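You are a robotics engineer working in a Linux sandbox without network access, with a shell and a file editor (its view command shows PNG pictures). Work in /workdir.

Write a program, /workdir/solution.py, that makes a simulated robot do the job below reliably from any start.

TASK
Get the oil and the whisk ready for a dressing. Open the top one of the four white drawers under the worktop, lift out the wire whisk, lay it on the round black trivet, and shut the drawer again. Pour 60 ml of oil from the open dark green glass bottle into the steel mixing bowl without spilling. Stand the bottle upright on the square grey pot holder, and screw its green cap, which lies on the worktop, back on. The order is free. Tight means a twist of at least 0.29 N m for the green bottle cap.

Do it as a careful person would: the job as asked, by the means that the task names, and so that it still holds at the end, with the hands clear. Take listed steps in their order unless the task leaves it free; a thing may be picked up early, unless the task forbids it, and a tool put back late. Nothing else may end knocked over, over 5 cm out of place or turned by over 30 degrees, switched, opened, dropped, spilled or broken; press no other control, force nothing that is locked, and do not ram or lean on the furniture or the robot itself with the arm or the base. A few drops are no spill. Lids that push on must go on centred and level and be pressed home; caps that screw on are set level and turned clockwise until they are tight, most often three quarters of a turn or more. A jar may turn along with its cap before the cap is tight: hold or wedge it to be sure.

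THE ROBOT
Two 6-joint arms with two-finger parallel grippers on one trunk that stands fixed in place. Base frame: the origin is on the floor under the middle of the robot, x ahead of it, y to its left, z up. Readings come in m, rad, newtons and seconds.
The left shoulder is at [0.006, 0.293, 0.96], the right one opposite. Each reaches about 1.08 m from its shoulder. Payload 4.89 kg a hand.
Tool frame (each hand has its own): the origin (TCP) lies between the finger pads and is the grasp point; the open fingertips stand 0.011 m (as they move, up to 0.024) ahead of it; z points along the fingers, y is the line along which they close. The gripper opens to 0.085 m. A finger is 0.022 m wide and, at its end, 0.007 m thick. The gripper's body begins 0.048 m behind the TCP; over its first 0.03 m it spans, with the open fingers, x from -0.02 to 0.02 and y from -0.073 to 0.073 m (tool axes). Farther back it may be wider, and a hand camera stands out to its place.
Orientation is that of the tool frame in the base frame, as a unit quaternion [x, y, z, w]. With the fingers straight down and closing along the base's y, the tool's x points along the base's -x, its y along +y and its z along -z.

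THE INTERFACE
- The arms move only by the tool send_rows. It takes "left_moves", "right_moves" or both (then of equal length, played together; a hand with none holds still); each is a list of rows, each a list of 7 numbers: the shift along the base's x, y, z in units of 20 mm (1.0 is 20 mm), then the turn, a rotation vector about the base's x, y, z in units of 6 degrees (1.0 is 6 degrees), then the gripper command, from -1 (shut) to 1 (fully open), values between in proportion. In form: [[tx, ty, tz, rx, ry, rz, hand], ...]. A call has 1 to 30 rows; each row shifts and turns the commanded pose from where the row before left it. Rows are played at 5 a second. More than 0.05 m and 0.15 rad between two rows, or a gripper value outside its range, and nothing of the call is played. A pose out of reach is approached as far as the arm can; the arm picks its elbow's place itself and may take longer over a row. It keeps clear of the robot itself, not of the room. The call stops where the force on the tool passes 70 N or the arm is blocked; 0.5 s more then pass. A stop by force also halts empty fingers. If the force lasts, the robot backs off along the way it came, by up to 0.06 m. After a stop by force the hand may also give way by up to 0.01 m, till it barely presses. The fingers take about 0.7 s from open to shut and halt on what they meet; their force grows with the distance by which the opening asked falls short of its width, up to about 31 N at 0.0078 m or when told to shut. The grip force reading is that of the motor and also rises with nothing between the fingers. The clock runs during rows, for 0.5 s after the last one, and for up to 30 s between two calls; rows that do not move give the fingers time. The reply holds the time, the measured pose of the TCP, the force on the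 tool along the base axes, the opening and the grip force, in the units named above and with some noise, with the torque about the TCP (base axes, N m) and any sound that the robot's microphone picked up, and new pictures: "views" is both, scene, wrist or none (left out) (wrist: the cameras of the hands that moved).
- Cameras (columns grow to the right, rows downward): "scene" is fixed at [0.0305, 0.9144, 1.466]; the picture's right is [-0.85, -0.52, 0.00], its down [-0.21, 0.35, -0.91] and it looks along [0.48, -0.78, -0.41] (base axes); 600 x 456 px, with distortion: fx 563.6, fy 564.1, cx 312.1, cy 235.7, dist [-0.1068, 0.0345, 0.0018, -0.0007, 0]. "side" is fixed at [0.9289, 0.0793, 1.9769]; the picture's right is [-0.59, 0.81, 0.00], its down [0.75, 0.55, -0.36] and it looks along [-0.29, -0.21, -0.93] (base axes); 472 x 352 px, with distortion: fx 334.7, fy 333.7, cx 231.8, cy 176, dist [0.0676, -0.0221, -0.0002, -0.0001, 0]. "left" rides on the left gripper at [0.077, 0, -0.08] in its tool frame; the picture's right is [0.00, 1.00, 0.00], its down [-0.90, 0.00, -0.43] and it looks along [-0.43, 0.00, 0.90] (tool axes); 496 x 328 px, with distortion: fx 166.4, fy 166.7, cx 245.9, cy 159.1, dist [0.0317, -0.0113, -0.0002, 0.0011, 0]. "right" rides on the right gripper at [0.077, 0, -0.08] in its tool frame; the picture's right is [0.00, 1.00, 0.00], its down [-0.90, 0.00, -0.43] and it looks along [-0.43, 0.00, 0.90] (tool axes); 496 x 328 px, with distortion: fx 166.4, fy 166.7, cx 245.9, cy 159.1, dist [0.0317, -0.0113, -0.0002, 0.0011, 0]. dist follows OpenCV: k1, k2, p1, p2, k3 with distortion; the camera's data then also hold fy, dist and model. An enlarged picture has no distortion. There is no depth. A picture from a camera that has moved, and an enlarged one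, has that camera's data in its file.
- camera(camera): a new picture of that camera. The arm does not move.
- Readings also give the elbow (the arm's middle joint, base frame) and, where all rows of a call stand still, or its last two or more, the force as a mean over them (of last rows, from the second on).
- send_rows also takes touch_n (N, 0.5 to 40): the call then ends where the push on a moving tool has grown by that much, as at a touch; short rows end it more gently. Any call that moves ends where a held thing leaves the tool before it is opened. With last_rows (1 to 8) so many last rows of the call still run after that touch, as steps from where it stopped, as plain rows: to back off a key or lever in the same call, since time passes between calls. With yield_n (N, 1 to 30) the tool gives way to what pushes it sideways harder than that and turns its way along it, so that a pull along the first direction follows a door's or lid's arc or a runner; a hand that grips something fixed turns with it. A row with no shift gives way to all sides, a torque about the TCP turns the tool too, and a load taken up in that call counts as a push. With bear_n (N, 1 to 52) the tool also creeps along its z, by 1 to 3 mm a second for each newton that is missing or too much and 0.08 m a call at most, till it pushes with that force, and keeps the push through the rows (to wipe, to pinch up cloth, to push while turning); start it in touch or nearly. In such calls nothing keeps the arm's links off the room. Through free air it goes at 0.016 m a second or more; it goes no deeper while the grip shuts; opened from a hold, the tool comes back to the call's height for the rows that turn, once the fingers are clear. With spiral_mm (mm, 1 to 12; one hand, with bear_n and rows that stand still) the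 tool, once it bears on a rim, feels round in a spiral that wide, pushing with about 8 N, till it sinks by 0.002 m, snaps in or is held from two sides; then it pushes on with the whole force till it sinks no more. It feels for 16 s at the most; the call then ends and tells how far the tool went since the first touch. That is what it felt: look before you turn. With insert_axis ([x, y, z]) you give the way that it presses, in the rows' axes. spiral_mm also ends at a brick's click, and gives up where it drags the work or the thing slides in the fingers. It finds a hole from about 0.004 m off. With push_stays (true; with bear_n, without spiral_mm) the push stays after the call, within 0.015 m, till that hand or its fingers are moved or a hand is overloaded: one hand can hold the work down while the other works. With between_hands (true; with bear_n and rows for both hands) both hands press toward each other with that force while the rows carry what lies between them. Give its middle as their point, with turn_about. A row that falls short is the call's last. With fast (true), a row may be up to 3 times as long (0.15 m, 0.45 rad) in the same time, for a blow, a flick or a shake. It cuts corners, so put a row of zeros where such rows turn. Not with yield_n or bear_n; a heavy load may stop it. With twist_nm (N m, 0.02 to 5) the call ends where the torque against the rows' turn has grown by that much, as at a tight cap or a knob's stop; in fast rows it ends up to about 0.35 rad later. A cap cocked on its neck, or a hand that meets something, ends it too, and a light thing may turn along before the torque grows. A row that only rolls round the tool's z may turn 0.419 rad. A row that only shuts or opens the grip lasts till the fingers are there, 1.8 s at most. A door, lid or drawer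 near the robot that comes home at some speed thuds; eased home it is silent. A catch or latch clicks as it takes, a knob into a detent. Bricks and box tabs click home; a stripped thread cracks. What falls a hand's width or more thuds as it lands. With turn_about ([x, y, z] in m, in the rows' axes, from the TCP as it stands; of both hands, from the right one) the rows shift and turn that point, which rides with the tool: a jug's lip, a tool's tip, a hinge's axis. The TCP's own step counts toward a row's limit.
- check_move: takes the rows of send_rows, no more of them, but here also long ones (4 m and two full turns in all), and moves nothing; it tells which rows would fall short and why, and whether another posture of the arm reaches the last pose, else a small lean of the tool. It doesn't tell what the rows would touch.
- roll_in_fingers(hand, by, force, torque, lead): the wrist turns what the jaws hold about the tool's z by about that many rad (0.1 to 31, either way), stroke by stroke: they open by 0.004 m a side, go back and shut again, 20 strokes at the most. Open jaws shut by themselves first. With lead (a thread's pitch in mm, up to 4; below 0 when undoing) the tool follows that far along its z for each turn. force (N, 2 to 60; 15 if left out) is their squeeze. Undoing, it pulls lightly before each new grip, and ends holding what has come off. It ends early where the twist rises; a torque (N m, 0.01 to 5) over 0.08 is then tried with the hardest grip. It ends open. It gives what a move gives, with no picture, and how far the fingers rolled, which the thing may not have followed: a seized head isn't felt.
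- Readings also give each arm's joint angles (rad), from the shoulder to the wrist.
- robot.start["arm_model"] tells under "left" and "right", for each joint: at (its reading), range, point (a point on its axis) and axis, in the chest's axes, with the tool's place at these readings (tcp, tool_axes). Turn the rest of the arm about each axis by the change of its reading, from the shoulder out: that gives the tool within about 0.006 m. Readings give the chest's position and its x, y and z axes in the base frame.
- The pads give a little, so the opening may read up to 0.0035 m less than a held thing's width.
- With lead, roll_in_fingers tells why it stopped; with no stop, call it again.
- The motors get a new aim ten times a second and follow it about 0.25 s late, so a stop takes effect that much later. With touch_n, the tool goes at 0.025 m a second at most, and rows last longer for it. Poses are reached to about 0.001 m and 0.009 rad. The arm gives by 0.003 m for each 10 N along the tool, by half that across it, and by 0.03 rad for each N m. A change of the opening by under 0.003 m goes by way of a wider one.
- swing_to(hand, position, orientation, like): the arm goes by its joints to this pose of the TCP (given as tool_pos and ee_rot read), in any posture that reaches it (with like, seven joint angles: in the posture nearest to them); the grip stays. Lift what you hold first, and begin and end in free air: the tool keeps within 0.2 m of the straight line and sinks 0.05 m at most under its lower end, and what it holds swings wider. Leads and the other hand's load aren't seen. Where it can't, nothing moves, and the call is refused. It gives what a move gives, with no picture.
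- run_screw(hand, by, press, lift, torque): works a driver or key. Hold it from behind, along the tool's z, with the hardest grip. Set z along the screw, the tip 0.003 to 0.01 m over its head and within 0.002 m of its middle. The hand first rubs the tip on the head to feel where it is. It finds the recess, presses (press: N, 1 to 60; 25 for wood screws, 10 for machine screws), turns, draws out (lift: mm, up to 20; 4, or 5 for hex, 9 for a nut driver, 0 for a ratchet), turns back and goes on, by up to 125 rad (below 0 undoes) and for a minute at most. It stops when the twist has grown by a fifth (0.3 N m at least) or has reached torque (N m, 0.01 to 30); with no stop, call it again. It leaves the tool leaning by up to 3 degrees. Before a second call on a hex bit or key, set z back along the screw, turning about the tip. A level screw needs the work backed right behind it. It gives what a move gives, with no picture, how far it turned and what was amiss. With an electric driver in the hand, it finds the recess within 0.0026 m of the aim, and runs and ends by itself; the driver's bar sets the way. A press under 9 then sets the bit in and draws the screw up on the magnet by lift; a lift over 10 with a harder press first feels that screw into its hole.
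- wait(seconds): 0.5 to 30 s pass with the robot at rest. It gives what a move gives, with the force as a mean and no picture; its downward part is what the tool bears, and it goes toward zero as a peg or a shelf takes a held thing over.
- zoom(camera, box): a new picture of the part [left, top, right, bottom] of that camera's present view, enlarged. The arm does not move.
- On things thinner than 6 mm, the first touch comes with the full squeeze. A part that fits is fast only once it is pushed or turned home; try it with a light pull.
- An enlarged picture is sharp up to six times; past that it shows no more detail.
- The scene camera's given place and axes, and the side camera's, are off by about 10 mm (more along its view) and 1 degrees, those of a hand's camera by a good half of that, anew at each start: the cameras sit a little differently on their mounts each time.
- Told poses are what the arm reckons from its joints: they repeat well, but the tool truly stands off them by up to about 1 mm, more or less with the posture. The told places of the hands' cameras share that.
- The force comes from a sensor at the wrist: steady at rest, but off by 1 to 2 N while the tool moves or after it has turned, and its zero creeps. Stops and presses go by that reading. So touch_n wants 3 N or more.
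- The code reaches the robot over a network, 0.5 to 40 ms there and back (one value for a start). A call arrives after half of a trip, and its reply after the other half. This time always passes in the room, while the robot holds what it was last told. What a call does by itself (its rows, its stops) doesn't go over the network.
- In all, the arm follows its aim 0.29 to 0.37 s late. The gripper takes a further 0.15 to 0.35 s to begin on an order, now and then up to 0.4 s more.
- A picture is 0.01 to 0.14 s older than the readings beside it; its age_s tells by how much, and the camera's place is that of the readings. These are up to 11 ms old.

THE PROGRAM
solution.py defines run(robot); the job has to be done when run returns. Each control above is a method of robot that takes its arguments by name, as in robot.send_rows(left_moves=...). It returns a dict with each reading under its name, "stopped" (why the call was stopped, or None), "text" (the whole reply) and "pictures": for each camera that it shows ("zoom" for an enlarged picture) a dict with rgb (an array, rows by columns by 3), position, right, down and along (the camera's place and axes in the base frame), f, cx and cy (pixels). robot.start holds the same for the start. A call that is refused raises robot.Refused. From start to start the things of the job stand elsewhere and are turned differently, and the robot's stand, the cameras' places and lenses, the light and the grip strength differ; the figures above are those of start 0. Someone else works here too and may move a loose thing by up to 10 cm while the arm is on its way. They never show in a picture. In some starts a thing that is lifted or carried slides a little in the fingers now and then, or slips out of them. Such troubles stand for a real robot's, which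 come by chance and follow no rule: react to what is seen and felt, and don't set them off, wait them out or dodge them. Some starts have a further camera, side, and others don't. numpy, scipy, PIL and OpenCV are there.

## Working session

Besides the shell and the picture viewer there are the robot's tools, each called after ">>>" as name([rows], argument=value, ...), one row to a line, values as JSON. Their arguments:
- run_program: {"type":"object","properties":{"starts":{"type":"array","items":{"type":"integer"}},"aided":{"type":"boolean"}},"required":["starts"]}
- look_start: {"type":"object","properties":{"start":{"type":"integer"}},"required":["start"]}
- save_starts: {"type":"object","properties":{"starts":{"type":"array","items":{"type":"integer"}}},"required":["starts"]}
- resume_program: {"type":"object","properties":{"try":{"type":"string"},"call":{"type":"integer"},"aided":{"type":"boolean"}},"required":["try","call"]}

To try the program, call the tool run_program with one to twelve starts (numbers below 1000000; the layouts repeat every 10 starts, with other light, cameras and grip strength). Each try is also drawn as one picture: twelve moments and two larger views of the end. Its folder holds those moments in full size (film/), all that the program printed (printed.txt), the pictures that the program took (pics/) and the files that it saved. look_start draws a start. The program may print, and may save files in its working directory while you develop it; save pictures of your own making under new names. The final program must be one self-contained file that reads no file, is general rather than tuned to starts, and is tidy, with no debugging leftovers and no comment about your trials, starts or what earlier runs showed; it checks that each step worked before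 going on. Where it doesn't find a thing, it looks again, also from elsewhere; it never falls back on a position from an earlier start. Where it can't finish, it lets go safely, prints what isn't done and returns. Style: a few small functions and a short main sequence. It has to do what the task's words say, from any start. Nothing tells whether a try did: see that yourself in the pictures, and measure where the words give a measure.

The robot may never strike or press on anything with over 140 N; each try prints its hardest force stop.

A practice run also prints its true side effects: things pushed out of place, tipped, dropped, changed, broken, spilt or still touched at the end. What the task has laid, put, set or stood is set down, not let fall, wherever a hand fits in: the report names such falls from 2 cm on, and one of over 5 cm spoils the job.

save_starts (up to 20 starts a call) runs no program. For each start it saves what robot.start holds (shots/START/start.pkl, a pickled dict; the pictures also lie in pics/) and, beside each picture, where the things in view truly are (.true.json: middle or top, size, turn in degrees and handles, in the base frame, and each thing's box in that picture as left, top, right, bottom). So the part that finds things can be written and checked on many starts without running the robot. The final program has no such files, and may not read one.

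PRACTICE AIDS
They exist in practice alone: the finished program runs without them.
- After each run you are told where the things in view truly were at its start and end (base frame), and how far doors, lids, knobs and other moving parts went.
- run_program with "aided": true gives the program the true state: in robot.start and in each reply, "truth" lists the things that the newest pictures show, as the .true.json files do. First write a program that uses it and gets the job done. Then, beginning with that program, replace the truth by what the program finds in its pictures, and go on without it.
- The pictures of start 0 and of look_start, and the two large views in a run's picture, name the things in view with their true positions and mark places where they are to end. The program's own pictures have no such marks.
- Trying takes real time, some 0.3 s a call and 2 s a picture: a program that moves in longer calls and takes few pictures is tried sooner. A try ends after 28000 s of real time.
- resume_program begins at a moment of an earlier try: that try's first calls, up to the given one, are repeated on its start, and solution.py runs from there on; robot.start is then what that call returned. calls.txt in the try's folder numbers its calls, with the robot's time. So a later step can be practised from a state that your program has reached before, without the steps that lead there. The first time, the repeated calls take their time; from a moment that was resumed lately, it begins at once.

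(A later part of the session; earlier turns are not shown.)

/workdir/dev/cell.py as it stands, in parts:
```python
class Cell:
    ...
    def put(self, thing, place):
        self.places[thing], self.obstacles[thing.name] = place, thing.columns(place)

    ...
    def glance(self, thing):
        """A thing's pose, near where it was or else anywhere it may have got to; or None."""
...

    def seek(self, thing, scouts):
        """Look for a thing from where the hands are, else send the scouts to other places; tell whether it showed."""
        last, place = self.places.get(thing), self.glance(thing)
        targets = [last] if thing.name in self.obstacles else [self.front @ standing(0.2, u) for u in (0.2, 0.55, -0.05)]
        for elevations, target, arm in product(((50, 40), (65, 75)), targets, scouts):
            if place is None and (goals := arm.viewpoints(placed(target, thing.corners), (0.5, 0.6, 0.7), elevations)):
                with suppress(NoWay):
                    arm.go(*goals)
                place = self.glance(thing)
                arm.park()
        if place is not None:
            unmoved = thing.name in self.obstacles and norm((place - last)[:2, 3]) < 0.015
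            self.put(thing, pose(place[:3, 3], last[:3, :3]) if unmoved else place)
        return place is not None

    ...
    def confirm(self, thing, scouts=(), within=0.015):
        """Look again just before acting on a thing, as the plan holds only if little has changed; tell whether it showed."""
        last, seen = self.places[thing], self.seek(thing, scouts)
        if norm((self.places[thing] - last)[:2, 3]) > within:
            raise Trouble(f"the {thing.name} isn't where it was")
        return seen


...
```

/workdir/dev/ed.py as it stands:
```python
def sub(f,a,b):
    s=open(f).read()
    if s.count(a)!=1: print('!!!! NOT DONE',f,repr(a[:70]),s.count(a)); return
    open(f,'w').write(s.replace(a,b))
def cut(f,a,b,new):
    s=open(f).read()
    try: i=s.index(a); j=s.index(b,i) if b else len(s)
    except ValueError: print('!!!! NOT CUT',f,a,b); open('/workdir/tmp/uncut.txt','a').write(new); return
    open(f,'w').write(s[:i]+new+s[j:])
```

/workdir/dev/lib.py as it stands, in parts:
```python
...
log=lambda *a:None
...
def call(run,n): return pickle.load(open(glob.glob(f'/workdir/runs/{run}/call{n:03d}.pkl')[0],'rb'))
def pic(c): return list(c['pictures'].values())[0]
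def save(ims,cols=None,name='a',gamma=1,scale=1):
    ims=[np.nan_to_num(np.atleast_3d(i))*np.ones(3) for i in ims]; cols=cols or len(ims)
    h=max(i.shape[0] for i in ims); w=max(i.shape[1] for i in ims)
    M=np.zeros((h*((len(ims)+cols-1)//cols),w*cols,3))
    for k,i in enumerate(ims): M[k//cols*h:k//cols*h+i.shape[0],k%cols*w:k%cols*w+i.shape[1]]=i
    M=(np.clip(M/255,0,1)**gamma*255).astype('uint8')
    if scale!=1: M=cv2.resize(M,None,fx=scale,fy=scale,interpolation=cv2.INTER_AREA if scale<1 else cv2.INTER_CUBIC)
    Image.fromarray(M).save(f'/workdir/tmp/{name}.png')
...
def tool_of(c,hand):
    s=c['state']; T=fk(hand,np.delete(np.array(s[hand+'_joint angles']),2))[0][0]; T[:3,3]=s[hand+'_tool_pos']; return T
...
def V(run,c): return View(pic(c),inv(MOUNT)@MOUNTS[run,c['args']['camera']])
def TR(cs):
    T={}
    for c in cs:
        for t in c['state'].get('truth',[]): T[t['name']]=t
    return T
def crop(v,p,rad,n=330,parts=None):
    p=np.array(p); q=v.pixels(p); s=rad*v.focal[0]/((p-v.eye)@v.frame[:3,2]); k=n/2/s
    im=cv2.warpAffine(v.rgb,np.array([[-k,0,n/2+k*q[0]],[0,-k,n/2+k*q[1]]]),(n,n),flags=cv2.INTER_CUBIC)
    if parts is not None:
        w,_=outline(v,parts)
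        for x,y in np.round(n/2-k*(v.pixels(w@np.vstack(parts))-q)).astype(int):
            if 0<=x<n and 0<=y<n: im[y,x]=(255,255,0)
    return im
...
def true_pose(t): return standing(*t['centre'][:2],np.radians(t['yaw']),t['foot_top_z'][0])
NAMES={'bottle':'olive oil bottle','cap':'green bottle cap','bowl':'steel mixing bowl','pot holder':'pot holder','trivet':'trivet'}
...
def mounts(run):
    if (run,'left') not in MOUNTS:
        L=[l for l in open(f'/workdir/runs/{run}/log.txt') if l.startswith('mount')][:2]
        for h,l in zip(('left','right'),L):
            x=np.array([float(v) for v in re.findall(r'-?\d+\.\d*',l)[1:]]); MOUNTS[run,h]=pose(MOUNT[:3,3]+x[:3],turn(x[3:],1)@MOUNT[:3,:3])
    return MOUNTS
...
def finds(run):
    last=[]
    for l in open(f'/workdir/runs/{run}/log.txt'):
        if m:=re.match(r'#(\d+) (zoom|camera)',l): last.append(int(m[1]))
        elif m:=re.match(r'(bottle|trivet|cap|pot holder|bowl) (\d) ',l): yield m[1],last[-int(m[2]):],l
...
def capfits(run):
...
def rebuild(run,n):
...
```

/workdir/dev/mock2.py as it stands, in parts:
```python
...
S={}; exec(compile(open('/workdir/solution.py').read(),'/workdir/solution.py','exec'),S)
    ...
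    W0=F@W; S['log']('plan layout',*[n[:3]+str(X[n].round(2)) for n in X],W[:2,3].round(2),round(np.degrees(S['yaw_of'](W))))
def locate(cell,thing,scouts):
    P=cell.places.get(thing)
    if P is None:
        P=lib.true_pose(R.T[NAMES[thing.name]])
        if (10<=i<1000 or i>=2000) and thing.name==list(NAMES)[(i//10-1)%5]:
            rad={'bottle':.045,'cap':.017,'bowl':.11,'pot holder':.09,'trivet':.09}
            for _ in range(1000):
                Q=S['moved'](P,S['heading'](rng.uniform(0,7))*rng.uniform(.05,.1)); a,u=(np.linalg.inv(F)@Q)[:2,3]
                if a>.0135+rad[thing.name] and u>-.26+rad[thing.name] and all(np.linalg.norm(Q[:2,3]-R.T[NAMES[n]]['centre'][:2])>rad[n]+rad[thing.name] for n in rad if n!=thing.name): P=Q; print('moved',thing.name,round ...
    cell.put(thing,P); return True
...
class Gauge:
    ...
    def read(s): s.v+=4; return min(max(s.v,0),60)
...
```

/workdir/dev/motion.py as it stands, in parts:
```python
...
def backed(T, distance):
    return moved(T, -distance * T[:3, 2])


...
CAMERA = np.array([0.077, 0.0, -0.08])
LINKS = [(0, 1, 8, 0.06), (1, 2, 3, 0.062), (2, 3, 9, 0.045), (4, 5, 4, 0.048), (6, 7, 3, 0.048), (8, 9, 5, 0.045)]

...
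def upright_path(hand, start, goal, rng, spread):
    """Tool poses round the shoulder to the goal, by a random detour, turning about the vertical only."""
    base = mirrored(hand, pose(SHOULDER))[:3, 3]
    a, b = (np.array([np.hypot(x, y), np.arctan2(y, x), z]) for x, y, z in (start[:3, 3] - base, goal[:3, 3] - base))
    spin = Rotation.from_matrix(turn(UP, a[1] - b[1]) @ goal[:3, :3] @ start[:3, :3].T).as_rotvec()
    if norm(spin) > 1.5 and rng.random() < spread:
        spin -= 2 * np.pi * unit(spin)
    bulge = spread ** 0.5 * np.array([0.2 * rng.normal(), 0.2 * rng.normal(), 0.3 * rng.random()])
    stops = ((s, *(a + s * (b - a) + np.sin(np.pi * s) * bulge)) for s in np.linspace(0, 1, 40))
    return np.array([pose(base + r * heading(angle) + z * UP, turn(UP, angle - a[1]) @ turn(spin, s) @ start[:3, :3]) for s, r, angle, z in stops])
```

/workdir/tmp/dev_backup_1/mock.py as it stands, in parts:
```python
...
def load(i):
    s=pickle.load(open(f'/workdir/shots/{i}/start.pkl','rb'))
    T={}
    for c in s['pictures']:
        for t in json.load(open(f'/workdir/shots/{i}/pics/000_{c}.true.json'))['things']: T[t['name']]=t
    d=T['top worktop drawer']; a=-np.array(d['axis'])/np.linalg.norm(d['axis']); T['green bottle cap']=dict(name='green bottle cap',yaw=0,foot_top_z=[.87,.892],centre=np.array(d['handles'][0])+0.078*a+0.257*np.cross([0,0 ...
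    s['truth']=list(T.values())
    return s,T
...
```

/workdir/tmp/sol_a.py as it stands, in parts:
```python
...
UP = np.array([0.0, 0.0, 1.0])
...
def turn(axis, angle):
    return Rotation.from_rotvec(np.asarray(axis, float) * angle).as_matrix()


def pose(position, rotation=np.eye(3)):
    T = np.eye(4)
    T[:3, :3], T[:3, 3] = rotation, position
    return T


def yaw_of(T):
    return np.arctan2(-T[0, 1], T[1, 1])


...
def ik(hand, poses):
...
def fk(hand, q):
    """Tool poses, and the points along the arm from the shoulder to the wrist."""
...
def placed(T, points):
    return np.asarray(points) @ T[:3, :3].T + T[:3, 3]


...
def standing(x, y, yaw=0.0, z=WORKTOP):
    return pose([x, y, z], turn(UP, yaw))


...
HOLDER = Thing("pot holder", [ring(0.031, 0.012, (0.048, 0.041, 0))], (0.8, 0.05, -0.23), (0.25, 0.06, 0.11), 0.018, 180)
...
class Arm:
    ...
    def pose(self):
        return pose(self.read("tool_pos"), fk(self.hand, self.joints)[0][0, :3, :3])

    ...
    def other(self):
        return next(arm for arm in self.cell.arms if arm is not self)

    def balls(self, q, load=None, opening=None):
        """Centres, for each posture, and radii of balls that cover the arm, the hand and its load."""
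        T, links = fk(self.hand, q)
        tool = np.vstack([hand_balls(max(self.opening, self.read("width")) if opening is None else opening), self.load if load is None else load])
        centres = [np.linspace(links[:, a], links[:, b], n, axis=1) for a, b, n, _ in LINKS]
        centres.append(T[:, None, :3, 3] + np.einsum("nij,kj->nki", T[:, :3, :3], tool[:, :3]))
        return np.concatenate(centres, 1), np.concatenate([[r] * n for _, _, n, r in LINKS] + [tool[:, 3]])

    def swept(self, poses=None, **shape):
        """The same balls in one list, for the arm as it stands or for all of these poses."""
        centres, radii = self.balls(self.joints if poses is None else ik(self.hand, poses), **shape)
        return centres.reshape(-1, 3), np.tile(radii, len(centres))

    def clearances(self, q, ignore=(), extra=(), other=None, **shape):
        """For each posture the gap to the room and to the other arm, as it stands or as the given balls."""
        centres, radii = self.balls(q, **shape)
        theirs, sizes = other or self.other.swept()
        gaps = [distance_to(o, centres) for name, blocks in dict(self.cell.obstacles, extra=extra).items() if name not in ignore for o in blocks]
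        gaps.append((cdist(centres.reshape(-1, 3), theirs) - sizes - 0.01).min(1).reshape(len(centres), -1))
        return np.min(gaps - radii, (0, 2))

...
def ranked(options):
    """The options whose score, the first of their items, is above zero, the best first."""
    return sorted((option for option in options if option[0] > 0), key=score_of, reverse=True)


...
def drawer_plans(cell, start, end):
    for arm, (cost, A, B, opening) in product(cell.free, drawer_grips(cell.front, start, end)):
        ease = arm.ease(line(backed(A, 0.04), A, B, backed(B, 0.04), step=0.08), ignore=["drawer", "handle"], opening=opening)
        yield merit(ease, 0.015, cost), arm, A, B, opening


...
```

```bash
cd /workdir/dev; cat > t.py <<'EOF'
from lib import *
for run in sorted(os.path.basename(p) for p in glob.glob('../runs/01[1-4]*')):
    out=[];T={}
    for name,ns,l in finds(run):
        if name!='bottle': continue
        x=[float(v) for v in re.findall(r'-?\d+\.\d*',l)]; cs=[call(run,n) for n in ns]; T.update(TR(cs)); t=T.get(NAMES[name])
        if not t or x[0]*x[1]<.2: continue
        d=min(norm(pic(c)['position']-t['centre']) for c in cs)
        out.append(('N' if d<.3 else '')+f"{(np.degrees(x[4])-t['yaw']+45)%90-45:.0f}")
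    print(run,*out)
EOF
python3 t.py; grep -E "^(41|42|43|44)\b" ../runs/015_start72/calls.txt | cut -c1-300; cat ../tmp/mocks1000.txt | grep -vc "^Done"; wc -l ../tmp/mocks1000.txt;  grep -v "^Done" ../tmp/mocks1000.txt | cut -c1-250
```

```text
011_start30 0 -0 -0 N-0 N0
011_start31 -2 -2 -1 N1 N0 5 4 N7 N0 1
011_start33 2 2 2 7 -4 -4 N-6 N5
011_start34 5 6 4 N-1 N-3
011_start35 -1 -3 0 N2 N0 -2 -3 N-2 N12 1
011_start36 -7 -5 -5 N-4 N-5 0 0 N-10 N1
011_start37 -2 -2 -5 N-5
011_start38 -5 -7 -4 -3 -5 N1 N5 -9 N-3 N2 5 3 N1 N-1
011_start39 1
011_start42 -1 -1 -2 N-5 N-2 1 3 N14 -12
012_start40 -2 -2 -2 N-1 N-2 -1 -2 N7 N0
012_start41 7 -2 -2 N-3 N-2 -0 -1 N6 N12 -2 N4 N3
012_start43 1 1 1 N-1 -4 -4 N-3 N-0
012_start44 -1 -1 -2 N6 N7
012_start45 -1 -1 -1 N-1 -5 2 -1 N2 N-10
012_start46 -0 -0 -0 N-1 -0 2 2 N2 N-4
012_start47 -0 -0 -0 N2 -6 -7 -6 -6 -7 -7
012_start48 -6 -1 -4 N-2 N-1 -7 N2 N3 -7 -9 N1 N-3
012_start49 -0 -0 1 N-1 N0
012_start52 -1 -1 -1 N4 N-7 -5 -7 N3 N0
013_start45 -0 -2 2 N-1 -5
013_start54 19 -3 -3 N-2 N-3
013_start59 1 0 0 N-1 N-1
014_start44 -1 -4 -4 N5 N8 1 0 N3 N-15
014_start45 -1 -3 1 N-2 4 1 2 N2 N2
014_start50 -3 -3 -3 N1 1 5 4 5 6 5 5
014_start51 8 -2 6 N0 N-4 -10 -10 N-9 N0 -10 N-10 N1 -3 N10 N-0
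014_start53 3 2 2 N-2 1 -2 N-7 N-0
014_start56 1 1 1 N-0 1 2 2 N-2 N0
014_start57 -0 -0 -0 N-0 -6 -5 N-1 N2
014_start58 -5 -6 -4 N-2 N-9 -2 N-0 -2 0 1 N6 N1 -1 N7 N-0 -2 N8 N1 -5 N9 N-0 -1 N11 N1
014_start62 -3 4 -3 N-4 -5 -3 -4 N9
014_start64 18 19 0 N-3 N-3 2 3 N9 N0
014_start65 0 -1 -2 N-3 N-3 -0 -1 N1 N0
014_start69 0 0 0 N2 N2 4 6 N9 N2
41 32.1 s send_rows
42 33.8 s send_rows
43 35.0 s send_rows
44 36.9 s send_rows
12
100 ../tmp/mocks1000.txt
pour_oil: no arm can pour into the bowl|Not done: 60 ml of oil in the bowl|1012 sim 250 cpu 16|
move_whisk: the left arm finds no clear way|Not done: whisk on the trivet|1015 sim 249 cpu 13|
move_whisk: the right arm finds no clear way|Not done: whisk on the trivet|1028 sim 252 cpu 18|
pour_oil: no arm can take the bottle|stand_bottle: no arm can take the bottle|cap_bottle: no arm can screw the cap on|Not done: 60 ml of oil in the bowl, bottle on the pot holder, cap screwed tight|1030 sim 112 cpu 7|
pour_oil: no arm can pour into the bowl|Not done: 60 ml of oil in the bowl|1032 sim 242 cpu 17|
pour_oil: no arm can take the bottle|stand_bottle: no arm can take the bottle|cap_bottle: no arm can screw the cap on|Not done: 60 ml of oil in the bowl, bottle on the pot holder, cap screwed tight|1040 sim 112 cpu 7|
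move_whisk: the left arm finds no clear way|Not done: whisk on the trivet|1044 sim 263 cpu 25|
pour_oil: no arm can pour into the bowl|Not done: 60 ml of oil in the bowl|1052 sim 241 cpu 29|
pour_oil: no arm can pour into the bowl|Not done: 60 ml of oil in the bowl|1062 sim 243 cpu 19|
pour_oil: no arm can pour into the bowl|Not done: 60 ml of oil in the bowl|1072 sim 244 cpu 16|
move_whisk: the left arm finds no clear way|Not done: whisk on the trivet|1077 sim 260 cpu 13|
move_whisk: no arm can take the whisk|Not done: whisk on the trivet|1098 sim 242 cpu 14|
```

```bash
cd /workdir/dev; python3 - <<'EOF'
from ed import *
sub('cell.py','def seek(self, thing, scouts):','def seek(self, thing, scouts, trust=0.0):')
sub('cell.py','''tell whether it showed."""
        last, place = self.places.get(thing), self.glance(thing)''','''tell whether it showed.

        If it hasn't moved, only the trusted share of a change in its turn is taken over.
        """
        last, place = self.places.get(thing), self.glance(thing)''')
cut('cell.py','            unmoved = thing.name','        return place is not None','''            if thing.name in self.obstacles and norm((place - last)[:2, 3]) < 0.015:
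                change = (yaw_of(inv(last) @ place) + thing.symmetry / 2) % thing.symmetry - thing.symmetry / 2
                place = pose(place[:3, 3], turn(UP, yaw_of(last) + trust * change))
            self.put(thing, place)
''')
sub('cell.py','self.places[thing], self.seek(thing, scouts)','self.places[thing], self.seek(thing, scouts, 0.5)')
sub('mock2.py','def locate(cell,thing,scouts):','def locate(cell,thing,scouts,trust=0):')
EOF
grep -n -A22 "def seek" cell.py; ./plans 1002 1022 1042 1082 1092 1012 1032 1052 1062 1072 1030 1040 1015 1028 1044 1077 1098 | cut -c1-330
```

```text
67:    def seek(self, thing, scouts, trust=0.0):
68-        """Look for a thing from where the hands are, else send the scouts to other places; tell whether it showed.
69-
70-        If it hasn't moved, only the trusted share of a change in its turn is taken over.
71-        """
72-        last, place = self.places.get(thing), self.glance(thing)
73-        targets = [last] if thing.name in self.obstacles else [self.front @ standing(0.2, u) for u in (0.2, 0.55, -0.05)]
74-        for elevations, target, arm in product(((50, 40), (65, 75)), targets, scouts):
75-            if place is None and (goals := arm.viewpoints(placed(target, thing.corners), (0.5, 0.6, 0.7), elevations)):
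76-                with suppress(NoWay):
77-                    arm.go(*goals)
78-                place = self.glance(thing)
79-                arm.park()
80-        if place is not None:
81-            if thing.name in self.obstacles and norm((place - last)[:2, 3]) < 0.015:
82-                change = (yaw_of(inv(last) @ place) + thing.symmetry / 2) % thing.symmetry - thing.symmetry / 2
83-                place = pose(place[:3, 3], turn(UP, yaw_of(last) + trust * change))
84-            self.put(thing, place)
85-        return place is not None
86-
87-    def locate(self, thing):
88-        if not self.seek(thing, self.free):
89-            raise Trouble(f"the {thing.name} isn't to be seen")
1002: layout bot0.12 0.35 cap0.08 0.26 bow0.39 0.17 pot0.09 0.04 tri 0.16 -0.15  0.2  -0.03 37|move drawer 0.004 left 0.036|move drawer 0.001 left 0.06|take whisk 0.015 right 0.044|lay whisk 0.011 |move drawer 0.001 left 0.06|move drawer 0.008 left 0.036|take bottle 0.037 right|watch 0.53 51|stand bottle 0.000 |screw cap on 0.00
1022: layout bot0.05 0.47 cap0.08 0.26 bow0.35 0.19 pot0.13 0.07 tri 0.14 -0.13 0.23 0.04 0|move drawer 0.004 left 0.036|move drawer 0.001 left 0.06|take whisk 0.015 right 0.044|lay whisk 0.011 |move drawer 0.001 left 0.06|move drawer 0.008 left 0.036|take bottle 0.037 right|watch 0.53 51|stand bottle 0.000 |screw cap on 0.002 r
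1042: layout bot0.11 0.36 cap0.08 0.26 bow0.36 0.17 pot0.11 0.1  tri 0.12 -0.2  0.37 0.1  27|move drawer 0.004 left 0.036|move drawer 0.001 left 0.06|take whisk 0.016 right 0.044|lay whisk 0.011 |move drawer 0.001 left 0.06|move drawer 0.008 left 0.036|take bottle 0.032 right|watch 0.53 51|stand bottle 0.000 |screw cap on 0.002 
1082: layout bot0.18 0.35 cap0.08 0.26 bow0.41 0.14 pot0.08 0.12 tri 0.16 -0.1   0.18 -0.06 131|move drawer 0.004 left 0.036|move drawer 0.001 left 0.06|take whisk 0.014 right 0.044|lay whisk 0.011 |move drawer 0.001 left 0.06|move drawer 0.008 left 0.036|take bottle 0.034 right|watch 0.53 51|stand bottle 0.000 |screw cap on 0.0
1092: layout bot0.05 0.36 cap0.08 0.26 bow0.42 0.13 pot0.14 0.12 tri 0.13 -0.1   0.28 -0.05 77|move drawer 0.004 left 0.036|move drawer 0.001 left 0.06|take whisk 0.016 right 0.044|lay whisk 0.010 |move drawer 0.001 left 0.06|move drawer 0.008 left 0.036|take bottle 0.037 right|watch 0.62 45|stand bottle 0.000 |screw cap on 0.00
1012: layout bot0.17 0.42 cap0.08 0.26 bow0.47 0.15 pot0.1  0.13 tri 0.11 -0.16  0.37 -0.03 -159|move drawer 0.004 left 0.036|move drawer 0.001 left 0.06|take whisk 0.015 right 0.044|lay whisk 0.010 |move drawer 0.001 left 0.06|move drawer 0.008 left 0.036|take bottle 0.037 left|stand bottle 0.000 |screw cap on 0.002 right 1.396
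1032: layout bot0.14 0.38 cap0.08 0.26 bow0.49 0.17 pot0.11 0.11 tri 0.11 -0.09 0.33 0.01 -102|move drawer 0.004 left 0.036|move drawer 0.001 left 0.06|take whisk 0.016 right 0.044|lay whisk 0.009 |move drawer 0.001 left 0.06|move drawer 0.008 left 0.036|take bottle 0.037 left|stand bottle 0.000 |screw cap on 0.002 right 1.396 2
1052: layout bot0.1  0.39 cap0.08 0.26 bow0.48 0.13 pot0.11 0.03 tri 0.11 -0.17  0.23 -0.07 -2|move drawer 0.004 left 0.036|move drawer 0.001 left 0.06|take whisk 0.014 right 0.044|lay whisk 0.007 |move drawer 0.001 left 0.06|move drawer 0.008 left 0.036|take bottle 0.037 left|stand bottle 0.000 |screw cap on 0.002 right 1.221 2
1062: layout bot0.17 0.31 cap0.08 0.26 bow0.48 0.12 pot0.14 0.04 tri 0.15 -0.16 0.3  0.04 23|move drawer 0.004 left 0.036|move drawer 0.001 left 0.06|take whisk 0.016 right 0.044|lay whisk 0.011 |move drawer 0.001 left 0.06|move drawer 0.008 left 0.036|take bottle 0.037 right|stand bottle 0.000 |screw cap on 0.002 right 1.221 2.
1072: layout bot0.14 0.44 cap0.08 0.26 bow0.42 0.17 pot0.09 0.09 tri 0.16 -0.14 0.34 0.09 -25|move drawer 0.004 left 0.036|move drawer 0.001 left 0.06|take whisk 0.016 right 0.044|lay whisk 0.011 |move drawer 0.001 left 0.06|move drawer 0.008 left 0.036|take bottle 0.037 left|stand bottle 0.000 |screw cap on 0.002 right 1.221 2.
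1030: layout bot0.15 0.45 cap0.08 0.26 bow0.46 0.16 pot0.1  0.12 tri 0.14 -0.18  0.23 -0.07 -26|move drawer 0.004 left 0.036|take whisk 0.016 right 0.044|lay whisk 0.011 |move drawer 0.004 left 0.036|take bottle -1.003 left|take bottle -1.003 left|take bottle -1.003 left|take bottle -1.003 left|take bottle -1.003 left|take bottl
1040: layout bot0.17 0.39 cap0.08 0.26 bow0.39 0.13 pot0.11 0.11 tri 0.14 -0.2   0.33 -0.07 24|move drawer 0.004 left 0.036|take whisk 0.016 right 0.044|lay whisk 0.011 |move drawer 0.004 left 0.036|take bottle -1.003 left|take bottle -1.003 left|take bottle -1.003 left|take bottle -1.003 left|take bottle -1.003 left|take bottle
1015: layout bot0.11 0.42 cap0.08 0.26 bow0.34 0.13 pot0.1  0.11 tri 0.12 -0.16 0.31 0.05 -120|move drawer 0.006 right 0.036|take whisk 0.014 left 0.044|lay whisk 0.008 |lay whisk 0.008 |lay whisk 0.008 |lay whisk 0.008 |lay whisk 0.008 |move drawer 0.006 right 0.036|take bottle 0.032 left|watch 0.53 56|stand bottle 0.000 |screw
1028: layout bot0.2  0.36 cap0.08 0.26 bow0.47 0.16 pot0.14 0.08 tri 0.15 -0.17  0.22 -0.06 1|move drawer 0.004 right 0.036|take whisk 0.016 right 0.044|lay whisk 0.010 |lay whisk 0.010 |lay whisk 0.010 |lay whisk 0.010 |lay whisk 0.010 |move drawer 0.004 right 0.036|take bottle 0.037 right|watch 0.63 51|stand bottle 0.0 |screw 
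1044: layout bot0.05 0.48 cap0.08 0.26 bow0.46 0.19 pot0.12 0.1  tri 0.15 -0.16 0.24 0.02 -105|move drawer 0.006 right 0.036|take whisk 0.014 left 0.044|lay whisk 0.011 |lay whisk 0.011 |lay whisk 0.011 |lay whisk 0.011 |lay whisk 0.011 |move drawer 0.006 right 0.036|take bottle 0.005 left|watch 0.63 48|stand bottle 0.000 |screw
1077: layout bot0.22 0.27 cap0.08 0.26 bow0.5  0.19 pot0.13 0.08 tri 0.16 -0.14 0.29 0.01 -107|move drawer 0.009 right 0.036|take whisk 0.012 left 0.044|lay whisk 0.006 |lay whisk 0.006 |lay whisk 0.006 |lay whisk 0.006 |lay whisk 0.006 |move drawer 0.009 right 0.036|take bottle 0.037 left|watch 0.82 45|stand bottle 0.000 |screw
1098: layout bot0.14 0.36 cap0.08 0.26 bow0.45 0.2  pot0.13 0.04 tri 0.14 -0.16 0.36 0.05 -114|move drawer 0.004 right 0.036|take whisk 0 |take whisk 0 |take whisk 0 |take whisk 0 |take whisk 0 |move drawer 0.004 right 0.036|take bottle 0.037 right|watch 0.63 51|stand bottle 0.0 |screw cap on 0.001 right 0.872 2.094|pitch 56 off
```

```bash
cd /workdir/dev; ./mk; cat stubs.py; cat > stubs.py <<'EOF'
_route=S['Arm'].route
def route(self,goal,upright=False):
    p=_route(self,goal,upright)
    if p is None:
        q=np.array([self.joints,S['ik'](self.hand,goal)[0]]); print('noway',q.round(2).tolist(),self.clearances(q).round(3), 'free route',_route(self,goal,False) is not None)
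        if self.held=='whisk':
            print([(round(np.degrees(S['yaw_of'](W))),round(s*1000),int(_route(self,S['moved'](W@self.hold,[0,0,.04]),True) is not None)) for s,W in S['ranked'](S['whisk_beds'](self.cell,self,self.hold))]); sys.exit()
    return p
S['Arm'].route=route
EOF
for i in 1015 1028 1044 1077; do python3 mock2.py $i; done
```

```text
if len(sys.argv)>2: exec(open('/workdir/dev/'+sys.argv[2]).read())
noway [[0.42, 0.38, 1.7, 2.24, 1.37, 2.27], [0.38, 1.16, 0.32, 1.7, 1.71, -2.61]] [0.088 0.04 ] free route True
[(10, 8, 0), (0, 2, 0)]
noway [[0.58, 0.14, 1.94, 2.08, 1.57, -2.49], [-0.06, 0.06, 2.01, 2.07, 1.57, 2.91]] [0.069 0.036] free route True
[(10, 11, 0), (90, 10, 1), (180, 10, 1), (-80, 9, 1), (-70, 8, 1), (100, 8, 1), (170, 7, 1), (110, 6, 1), (160, 6, 1), (120, 5, 1), (-20, 5, 1), (150, 5, 1), (130, 5, 1), (140, 5, 1)]
noway [[0.47, 0.31, 1.81, 2.34, 1.43, 2.58], [0.27, 1.02, 0.6, 1.85, 1.68, -2.71]] [0.088 0.035] free route True
[(10, 11, 0), (20, 8, 0), (0, 3, 0)]
noway [[0.29, 0.42, 1.77, 2.58, 1.2, 2.42], [0.22, 1.03, 0.71, 2.25, 1.68, -2.95]] [0.088 0.034] free route True
[(0, 7, 0), (10, 6, 0)]
```

```bash
cd /workdir/dev; echo "if len(sys.argv)>2: exec(open('/workdir/dev/'+sys.argv[2]).read())" > stubs.py; python3 - <<'EOF'
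from ed import *
sub('motion.py','if norm(spin) > 1.5 and rng','if abs(spin[2]) > 0.25 and rng')
EOF
./mk; for i in 1015 1028 1044 1077; do python3 mock2.py $i; done; grep -l "out of reach" ../runs/01*/log.txt; cat > t.py <<'EOF'
from lib import *
run='015_start72'; cell=rebuild(run,37)
P=ranked(drawer_plans(cell,0,.34))
for s,arm,A,B,o in P[:4]:
    q=ik('left',[B,backed(B,.025),backed(B,.04)]); print(round(s,4),B[:3,2],q.round(2)[1],arm.clearances(q,ignore=['drawer','handle'],opening=o))
s,arm,A,B,o=P[0]; q=ik('left',backed(B,.025)); print(fk('left',q)[1][0]); print(fk('right',arm.other.joints)[1][0])
c,r=arm.balls(q); c2,r2=arm.other.swept(); d=cdist(c[0],c2)-r[:,None]-r2; print(d.min(),np.unravel_index(d.argmin(),d.shape))
s,T=load(2); print(s['arm_model']['right'])
EOF
python3 t.py; ls ../runs/015_start72/film
```

```text
Done.
1015 sim 258 cpu 10
Done.
1028 sim 262 cpu 10
Done.
1044 sim 274 cpu 11
Done.
1077 sim 271 cpu 11
../runs/010_start25/log.txt
../runs/010_start26/log.txt
../runs/015_start72/log.txt
0.0043 [ 0.62   -0.261  -0.7399] [1.18 0.82 1.8  3.19 2.06 2.5 ] [0.0079 0.0072 0.0089]
0.0043 [ 0.62   -0.261  -0.7399] [ 1.18  0.82  1.8   3.19  2.06 -0.64] [0.0079 0.0072 0.0089]
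0.0 [ 0.62   -0.261  -0.7399] [1.18 0.82 1.8  3.19 2.06 2.5 ] [0.0079 0.0072 0.0089]
0.0 [ 0.62   -0.261  -0.7399] [ 1.18  0.82  1.8   3.19  2.06 -0.64] [0.0079 0.0072 0.0089]
[[-0.0692  0.3661  0.96  ]
 [ 0.0505  0.0789  1.2495]
 [ 0.1797  0.1328  1.2495]
 [ 0.2549 -0.0475  0.9096]
 [ 0.2733 -0.0399  0.9096]
 [ 0.1312 -0.0991  0.9096]
 [ 0.1247 -0.0836  0.8988]
 [ 0.1634 -0.1766  0.964 ]
 [ 0.151  -0.1713  0.9788]
 [ 0.2502 -0.2131  0.8604]]
[[ 0.1232 -0.2951  0.96  ]
 [-0.0988 -0.1829  1.3047]
 [-0.1619 -0.3078  1.3047]
 [ 0.1422 -0.4616  1.4983]
 [ 0.1332 -0.4794  1.4983]
 [ 0.2027 -0.342   1.4983]
 [ 0.1865 -0.3338  1.4898]
 [ 0.2834 -0.3828  1.5409]
 [ 0.2721 -0.3896  1.5559]
 [ 0.3629 -0.3351  1.436 ]]
0.017222107734321715 (np.int64(26), np.int64(0))
{'at': [0.26424, -0.26459, 0.0, 1.23761, 0.97372, 1.5701, 0.26459], 'range': [[-2.96706, 2.96706], [-1.65806, 1.95477], [0.0, 0.0], [0.03491, 2.86234], [-1.15192, 4.76475], [-2.96706, 2.96706], [-3.05433, 3.05433]], 'point': [[0.06, -0.42, 0.0], [0.024, -0.2868, 0.0], [0.024, -0.2868, 0.0], [-0.0491, -0.4423, 0.4102], [0.2637, -0.3577, 0.6308], [0.2305, -0.2351, 0.6308], [0.3271, -0.2089, 0.5309]], 'axis': [[0.0, 0.0, 1.0], [-0.2611, 0.9653, 0.0], [0.0, 0.0, 0.0], [-0.2611, 0.9653, 0.0], [0.2611, -0.9653, 0.0], [-0.9653, -0.2611, -0.0007], [0.0004, 0.0009, -1.0]], 'slides': [False, False, False, False, False, False, False], 'tcp': [0.3271, -0.2087, 0.3889], 'tool_axes': [[-1.0, 0.0004, -0.0004], [0.0004, 1.0, 0.0009], [0.0004, 0.0009, -1.0]]}
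00_0s.png
01_22s.png
02_60s.png
03_89s.png
04_112s.png
05_134s.png
06_158s.png
07_193s.png
08_228s.png
09_292s.png
10_357s.png
11_402s.png
```

```bash
cd /workdir/dev; python3 - <<'EOF'
from ed import *
sub('motion.py','LINKS = [(0, 1, 8, 0.06),','LINKS = [(0, 0, 1, 0.07), (0, 1, 8, 0.06),')
EOF
./mk; ./mocks 0 9 | cut -c1-80; ./plans $(seq 0 9) | cut -c1-260; for f in ../runs/01*/log.txt; do grep -H -B2 -E "TROUBLE.*slipped" $f | grep -v TROUBLE | cut -c9-230 | sed 's/log.txt-//'; done; ls -d ../runs/01* | wc -l
```

```text
Done.|0 sim 245 cpu 9|
Done.|1 sim 254 cpu 9|
Done.|3 sim 257 cpu 11|
Done.|2 sim 287 cpu 17|
Done.|4 sim 258 cpu 11|
Done.|5 sim 252 cpu 11|
Done.|6 sim 262 cpu 12|
Done.|7 sim 248 cpu 8|
Done.|8 sim 241 cpu 10|
Done.|9 sim 256 cpu 10|
0: move drawer 0.004 left 0.036|take whisk 0.016 right 0.044|lay whisk 0.012 |move drawer 0.004 left 0.036|take bottle 0.037 right|watch 0.62 45|stand bottle 0.0 |screw cap on 0.001 right 1.221 2.094|pitch 56 off 0|
1: move drawer 0.010 right 0.036|take whisk 0.015 left 0.044|lay whisk 0.005 |move drawer 0.010 right 0.036|take bottle 0.035 left|watch 0.73 51|stand bottle 0.000 |screw cap on 0.002 left 0.698 2.094|pitch 70 off 0|
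2: move drawer 0.009 left 0.036|move drawer 0.001 left 0.06|take whisk 0.015 right 0.044|lay whisk 0.009 |move drawer 0.001 left 0.06|move drawer 0.01 left 0.036|take bottle 0.037 left|watch 0.53 51|stand bottle 0.000 |screw cap on 0.002 right 1.047 1.570|pitc
3: move drawer 0.010 right 0.036|take whisk 0.015 right 0.044|lay whisk 0.007 |move drawer 0.010 right 0.036|take bottle 0.004 left|watch 0.53 51|stand bottle 0.000 |screw cap on 0.002 left 0.523 2.094|pitch 80 off 0|
4: move drawer 0.006 right 0.036|take whisk 0.016 left 0.044|lay whisk 0.010 |move drawer 0.006 right 0.036|take bottle 0.037 left|watch 0.63 51|stand bottle 0.000 |screw cap on 0.003 left 0.0 2.094|pitch 90 off 0|
5: move drawer 0.006 right 0.036|take whisk 0.015 right 0.044|lay whisk 0.006 |move drawer 0.006 right 0.036|take bottle 0.027 left|watch 0.53 56|stand bottle 0.000 |screw cap on 0.002 left 0.523 2.094|pitch 80 off 0|
6: move drawer 0.010 right 0.036|take whisk 0.015 right 0.044|lay whisk 0.006 |move drawer 0.010 right 0.036|take bottle 0.027 left|watch 0.63 48|stand bottle 0.000 |screw cap on 0.002 left 0.349 1.570|pitch 70 off 0|
7: move drawer 0.009 right 0.036|take whisk 0.010 left 0.044|lay whisk 0.003 |move drawer 0.009 right 0.036|take bottle 0.022 left|watch 0.63 51|stand bottle 0.0 |screw cap on 0.001 left 0.349 1.570|pitch 62 off 0|
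8: move drawer 0.004 right 0.036|take whisk 0.006 left 0.044|lay whisk 0.009 |move drawer 0.004 right 0.036|take bottle 0.011 right|watch 0.53 51|stand bottle 0.0 |screw cap on 0.001 right 1.221 2.094|pitch 56 off 0|
9: move drawer 0.008 left 0.036|take whisk 0.016 left 0.044|lay whisk 0.011 |move drawer 0.008 left 0.036|take bottle 0.028 left|watch 0.82 45|stand bottle 0.000 |screw cap on 0.003 left 0.0 2.094|pitch 90 off 0|
011_start36/#60 64.7 send r 1 [0.5771, -0.1156, 0.7566] [0.2, 0.1, -0.2] [-0.02, 0.0, 0.01] 0.02 
011_start36/#61 67.1 send r 15 [0.5809, -0.1128, 0.8554] [0.8, 0.0, -0.7] [-0.02, 0.09, -0.02] 0.0 stopped in row 10 (right hand): the held thing left the tool; the commanded pose is now the measured one stopped in

011_start36/plan lay the whisk on the trivet 0.0051 []
011_start36/#80 109.1 send r 30 [0.7302, -0.075, 0.962] [1.1, 1.2, 0.1] [-0.14, 0.18, -0.06] 0.0 stopped in row 18 (right hand): the held thing left the tool; the commanded pose is now the measured one heard: thud 
012_start43/#57 59.1 send r 1 [0.6788, -0.1145, 0.7564] [-0.5, 0.1, 0.3] [-0.06, -0.09, -0.01] 0.02 
012_start43/#58 61.4 send r 15 [0.6795, -0.1143, 0.8536] [-0.1, -0.2, 0.1] [0.0, -0.03, -0.02] 0.0 stopped in row 10 (right hand): the held thing left the tool; the commanded pose is now the measured one stopped in
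012_start47/#202 229.1 send l 5 [0.6627, 0.3333, 0.9474] [-0.5, 0.5, 0.0] [-0.07, -0.06, 0.01] 0.0331 
012_start47/#203 231.9 send l 30 [0.8051, 0.3477, 1.0889] [-0.2, 1.1, -0.2] [-0.15, -0.04, -0.05] 0.0 stopped in row 11 (left hand): the held thing left the tool; the commanded pose is now the measured one heard: t
015_start76/#57 63.1 send r 1 [0.5804, -0.1148, 0.7572] [-0.3, 0.0, 0.6] [0.0, -0.01, -0.01] 0.02 
015_start76/#58 65.8 send r 15 [0.5802, -0.1149, 0.8699] [1.0, 0.1, 0.5] [0.0, 0.12, -0.04] 0.0 stopped in row 11 (right hand): the held thing left the tool; the commanded pose is now the measured one stopped in ro
55
```

```bash
cd /workdir/dev; for s in 70 71 72 73 74 75 76 77 78 79; do echo -n "$s: "; grep -E "^(plan pitch|capfit|sunk|stroke)" ../runs/015_start$s/log.txt | awk '/^capfit/{printf "fit %.2f lean %s | ", $2,$NF} /^plan/{printf "p%s off%s | ",$3,$5} /^sunk/{printf "sunk %.1f | ",$2*1000} /^stroke/{t=$3} END{printf "%.1f\n",t}'; done;  ./pl $(cd ../runs; ls -d 015*) | awk '{print $1,$2,$3,$NF}' | tr '\n' ';'; python3 -c "
from PIL import Image
ims=[Image.open(f'/workdir/runs/015_start{s}/film.png') for s in (79,73)]; print(ims[0].size)
w,h=ims[0].size
M=Image.new('RGB',(1100,2*430))
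for k,i in enumerate(ims): c=i.crop((0,int(h*.55),w,h)); c=c.resize((1100,int(c.size[1]*1100/w))); M.paste(c,(0,430*k))
M.save('/workdir/tmp/a.png')"
```

```text
70: p56 off4 | fit 0.72 lean 0 | sunk -1.6 | sunk 14.0 | 6.4
71: p90 off309 | fit 0.77 lean 0 | sunk -1.6 | sunk 14.0 | 5.0
72: p70 off3 | fit 0.71 lean 0 | sunk -1.6 | sunk 13.8 | 4.6
73: p80 off2 | fit 0.72 lean 0 | sunk -0.9 | sunk 14.0 | 6.4
74: p90 off3 | fit 0.76 lean 0 | sunk 0.6 | sunk 15.7 | 6.4
75: p80 off4 | fit 0.72 lean 0 | sunk 15.1 | 6.4
76: p62 off20 | fit 0.73 lean 0 | sunk 15.5 | 4.8
77: p70 off1 | fit 0.73 lean 0 | sunk 15.4 | 4.7
78: p62 off5 | fit 0.70 lean 0 | sunk 14.5 | 4.8
79: p90 off12 | fit 0.74 lean 0 | sunk 15.5 | 6.4
015_start70 n105 c0.79 60;015_start71   015_start71;015_start72 n146 c0.67 60;015_start73 n111 c0.77 61;015_start74 n151 c0.76 59;015_start75 n144 c0.78 59;015_start76 n83 c0.65 60;015_start77 n95 c0.79 65;015_start78 n82 c0.84 60;015_start79 n103 c0.80 63;(1280, 1000)
```

View /workdir/tmp/a.png

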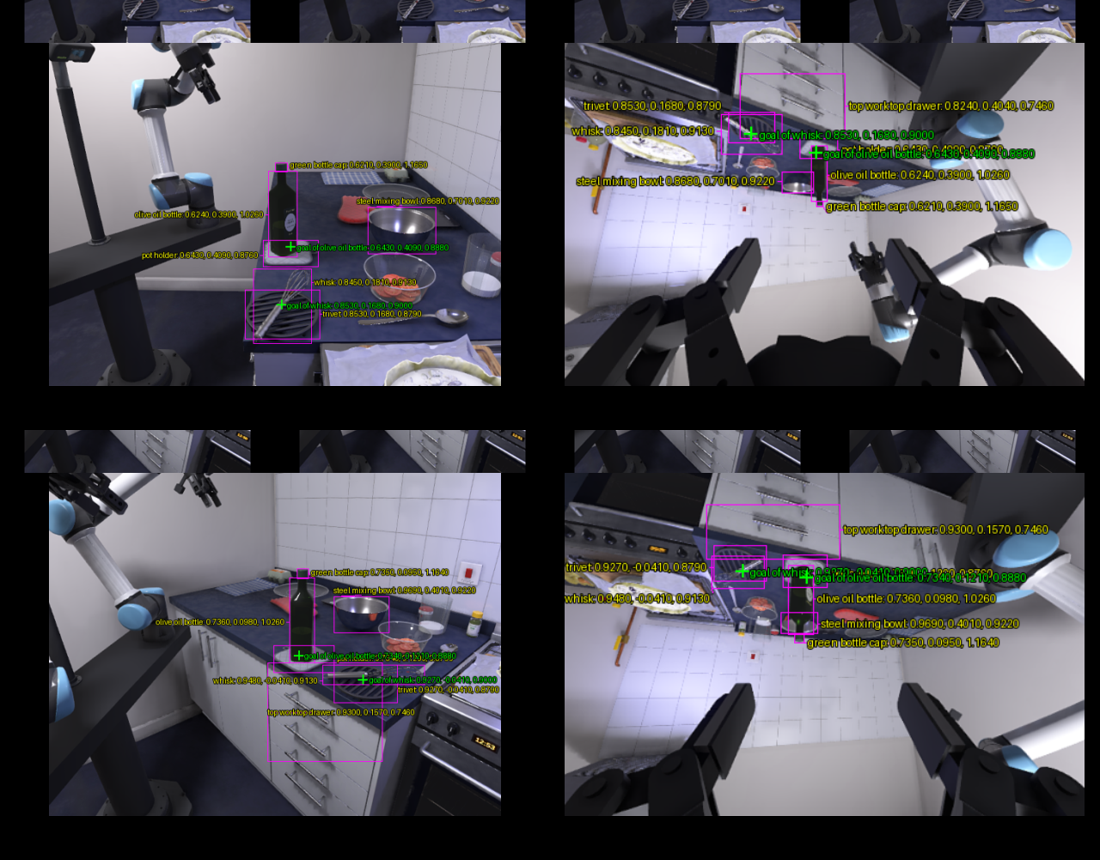

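```bash
cd /workdir/dev; cat > t.py <<'EOF'
from lib import *
s,T=load(9); print(T['pot holder'])
ims=[]
for run in sorted(os.path.basename(p) for p in glob.glob('../runs/015*')):
    mounts(run); f=capfits(run)[0]; c=call(run,f['ns'][0]); h=c['args']['camera']; G=tool_of(c,h); R=turn(UP,yaw_of(G))[:2,:2]
    L=open(f'/workdir/runs/{run}/log.txt').read().split('\n'); i=[k for k,l in enumerate(L) if l.startswith('sunk')][0]
    x=[float(v) for v in re.findall(r'-?\d+\.\d*',L[i-1])]; want=G[:3,3]+f['mouth']-f['cap']
    print(run,h,'arrived-wanted',((x[1:3]-want[:2])@R*1000).round(1),'force',(np.array(x[4:6])@R).round(1),'spiral',(np.array(f['sunk'][1][1:3])@R*1000).round(1) if len(f['sunk'])>1 else '', 'capz',round((f['cap'][2]-f['ecap'][2])*1000,1),'mouth-exp',((f['mouth']-f['emouth'])[:2]*1000).round(1))
    if run[-1] in '9035':
        name,ns,l=[f for f in finds(run) if f[0]=='pot holder'][-2]; x=[float(v) for v in re.findall(r'-?\d+\.\d*',l)]; P=standing(*x[2:5])
        ims.append(crop(V(run,call(run,ns[0])),P[:3,3],.14,280,[placed(P,p) for p in HOLDER.parts]))
save(ims,gamma=.8)
EOF
python3 t.py
```

```text
{'name': 'pot holder', 'centre': [0.641, 0.409, 0.876], 'size': [0.162, 0.171, 0.012], 'yaw': -43.0, 'tilt': 0, 'foot_top_z': [0.87, 0.882], 'box': [218, 172, 267, 220]}
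015_start70 right arrived-wanted [ 0.1 -0.1] force [ 0.2 -0.2] spiral [-2.8  1.9] capz 2.4 mouth-exp [4.5 4.9]
015_start71 left arrived-wanted [-0.2 -0.1] force [ 0.7 -0.1] spiral [-1.6 -0.3] capz 1.1 mouth-exp [4. 1.]
015_start72 right arrived-wanted [0.7 0.2] force [-0.3  0.3] spiral [-2.3  2.2] capz 1.4 mouth-exp [-1.8  2.5]
015_start73 left arrived-wanted [ 0.3 -0.1] force [ 0.2 -0.3] spiral [ 4.9 -0.9] capz 0.4 mouth-exp [ 2.5 -2.9]
015_start74 left arrived-wanted [ 0.3 -0.1] force [0. 0.] spiral [-0.8  0.3] capz 0.1 mouth-exp [-2.8  3.5]
015_start75 left arrived-wanted [-0.6  0.1] force [1.3 0.1] spiral  capz 0.0 mouth-exp [5.3 1. ]
015_start76 left arrived-wanted [-0.1  0.4] force [0.3 0.5] spiral  capz 0.8 mouth-exp [ 4.4 -3.5]
015_start77 left arrived-wanted [-0.3  0.2] force [-1.6  0.1] spiral  capz 0.5 mouth-exp [-2.5 -1. ]
015_start78 left arrived-wanted [-0.1 -0.6] force [-0.3  0.2] spiral  capz 0.5 mouth-exp [2.6 3.8]
015_start79 left arrived-wanted [0.3 0.2] force [-0.5 -0.7] spiral  capz -0.3 mouth-exp [-3.1  0.2]
```

View /workdir/tmp/a.png

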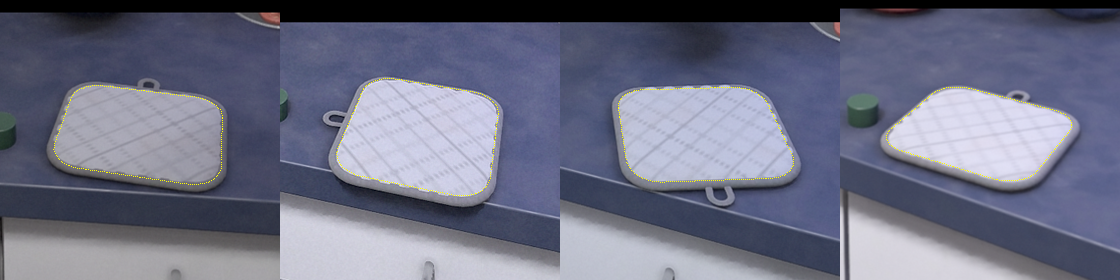

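```bash
cd /workdir/dev; cat > t.py <<'EOF'
from lib import *
ims=[]
for run in sorted(os.path.basename(p) for p in glob.glob('../runs/014*')):
    mounts(run)
    name,ns,l=[f for f in finds(run) if f[0]=='pot holder'][-2]; x=[float(v) for v in re.findall(r'-?\d+\.\d*',l)]; P=standing(*x[2:5])
    c=call(run,ns[0]); t=TR([c])['pot holder']; Q=true_pose(t)
    print(run,t['size'],((inv(Q)@P)[:2,3]*1000).round(0),round(np.degrees(yaw_of(inv(Q)@P)))%180)
    if run[-2:] in '50 53 45 69'.split():
        box=np.array(list(product(*[(-s/2,s/2) for s in t['size'][:2]],[.006])))
        ims.append(crop(V(run,c),P[:3,3],.14,280,[placed(Q,box)]))
save(ims,gamma=.8)
EOF
python3 t.py
```

```text
014_start44 [0.162, 0.171, 0.012] [  1. -14.] 0
014_start45 [0.162, 0.171, 0.012] [ 1. -8.] 0
014_start50 [0.162, 0.171, 0.012] [  0. -20.] 0
014_start51 [0.162, 0.171, 0.012] [  1. -16.] 0
014_start53 [0.162, 0.171, 0.012] [ -5. -12.] 0
014_start56 [0.162, 0.171, 0.012] [  0. -10.] 0
014_start57 [0.162, 0.171, 0.012] [  1. -19.] 0
014_start58 [0.162, 0.171, 0.012] [ -1. -16.] 0
014_start62 [0.162, 0.171, 0.012] [  2. -19.] 0
014_start64 [0.162, 0.171, 0.012] [ -1. -15.] 0
014_start65 [0.162, 0.171, 0.012] [ 1. -7.] 0
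014_start69 [0.162, 0.171, 0.012] [  3. -15.] 0
```

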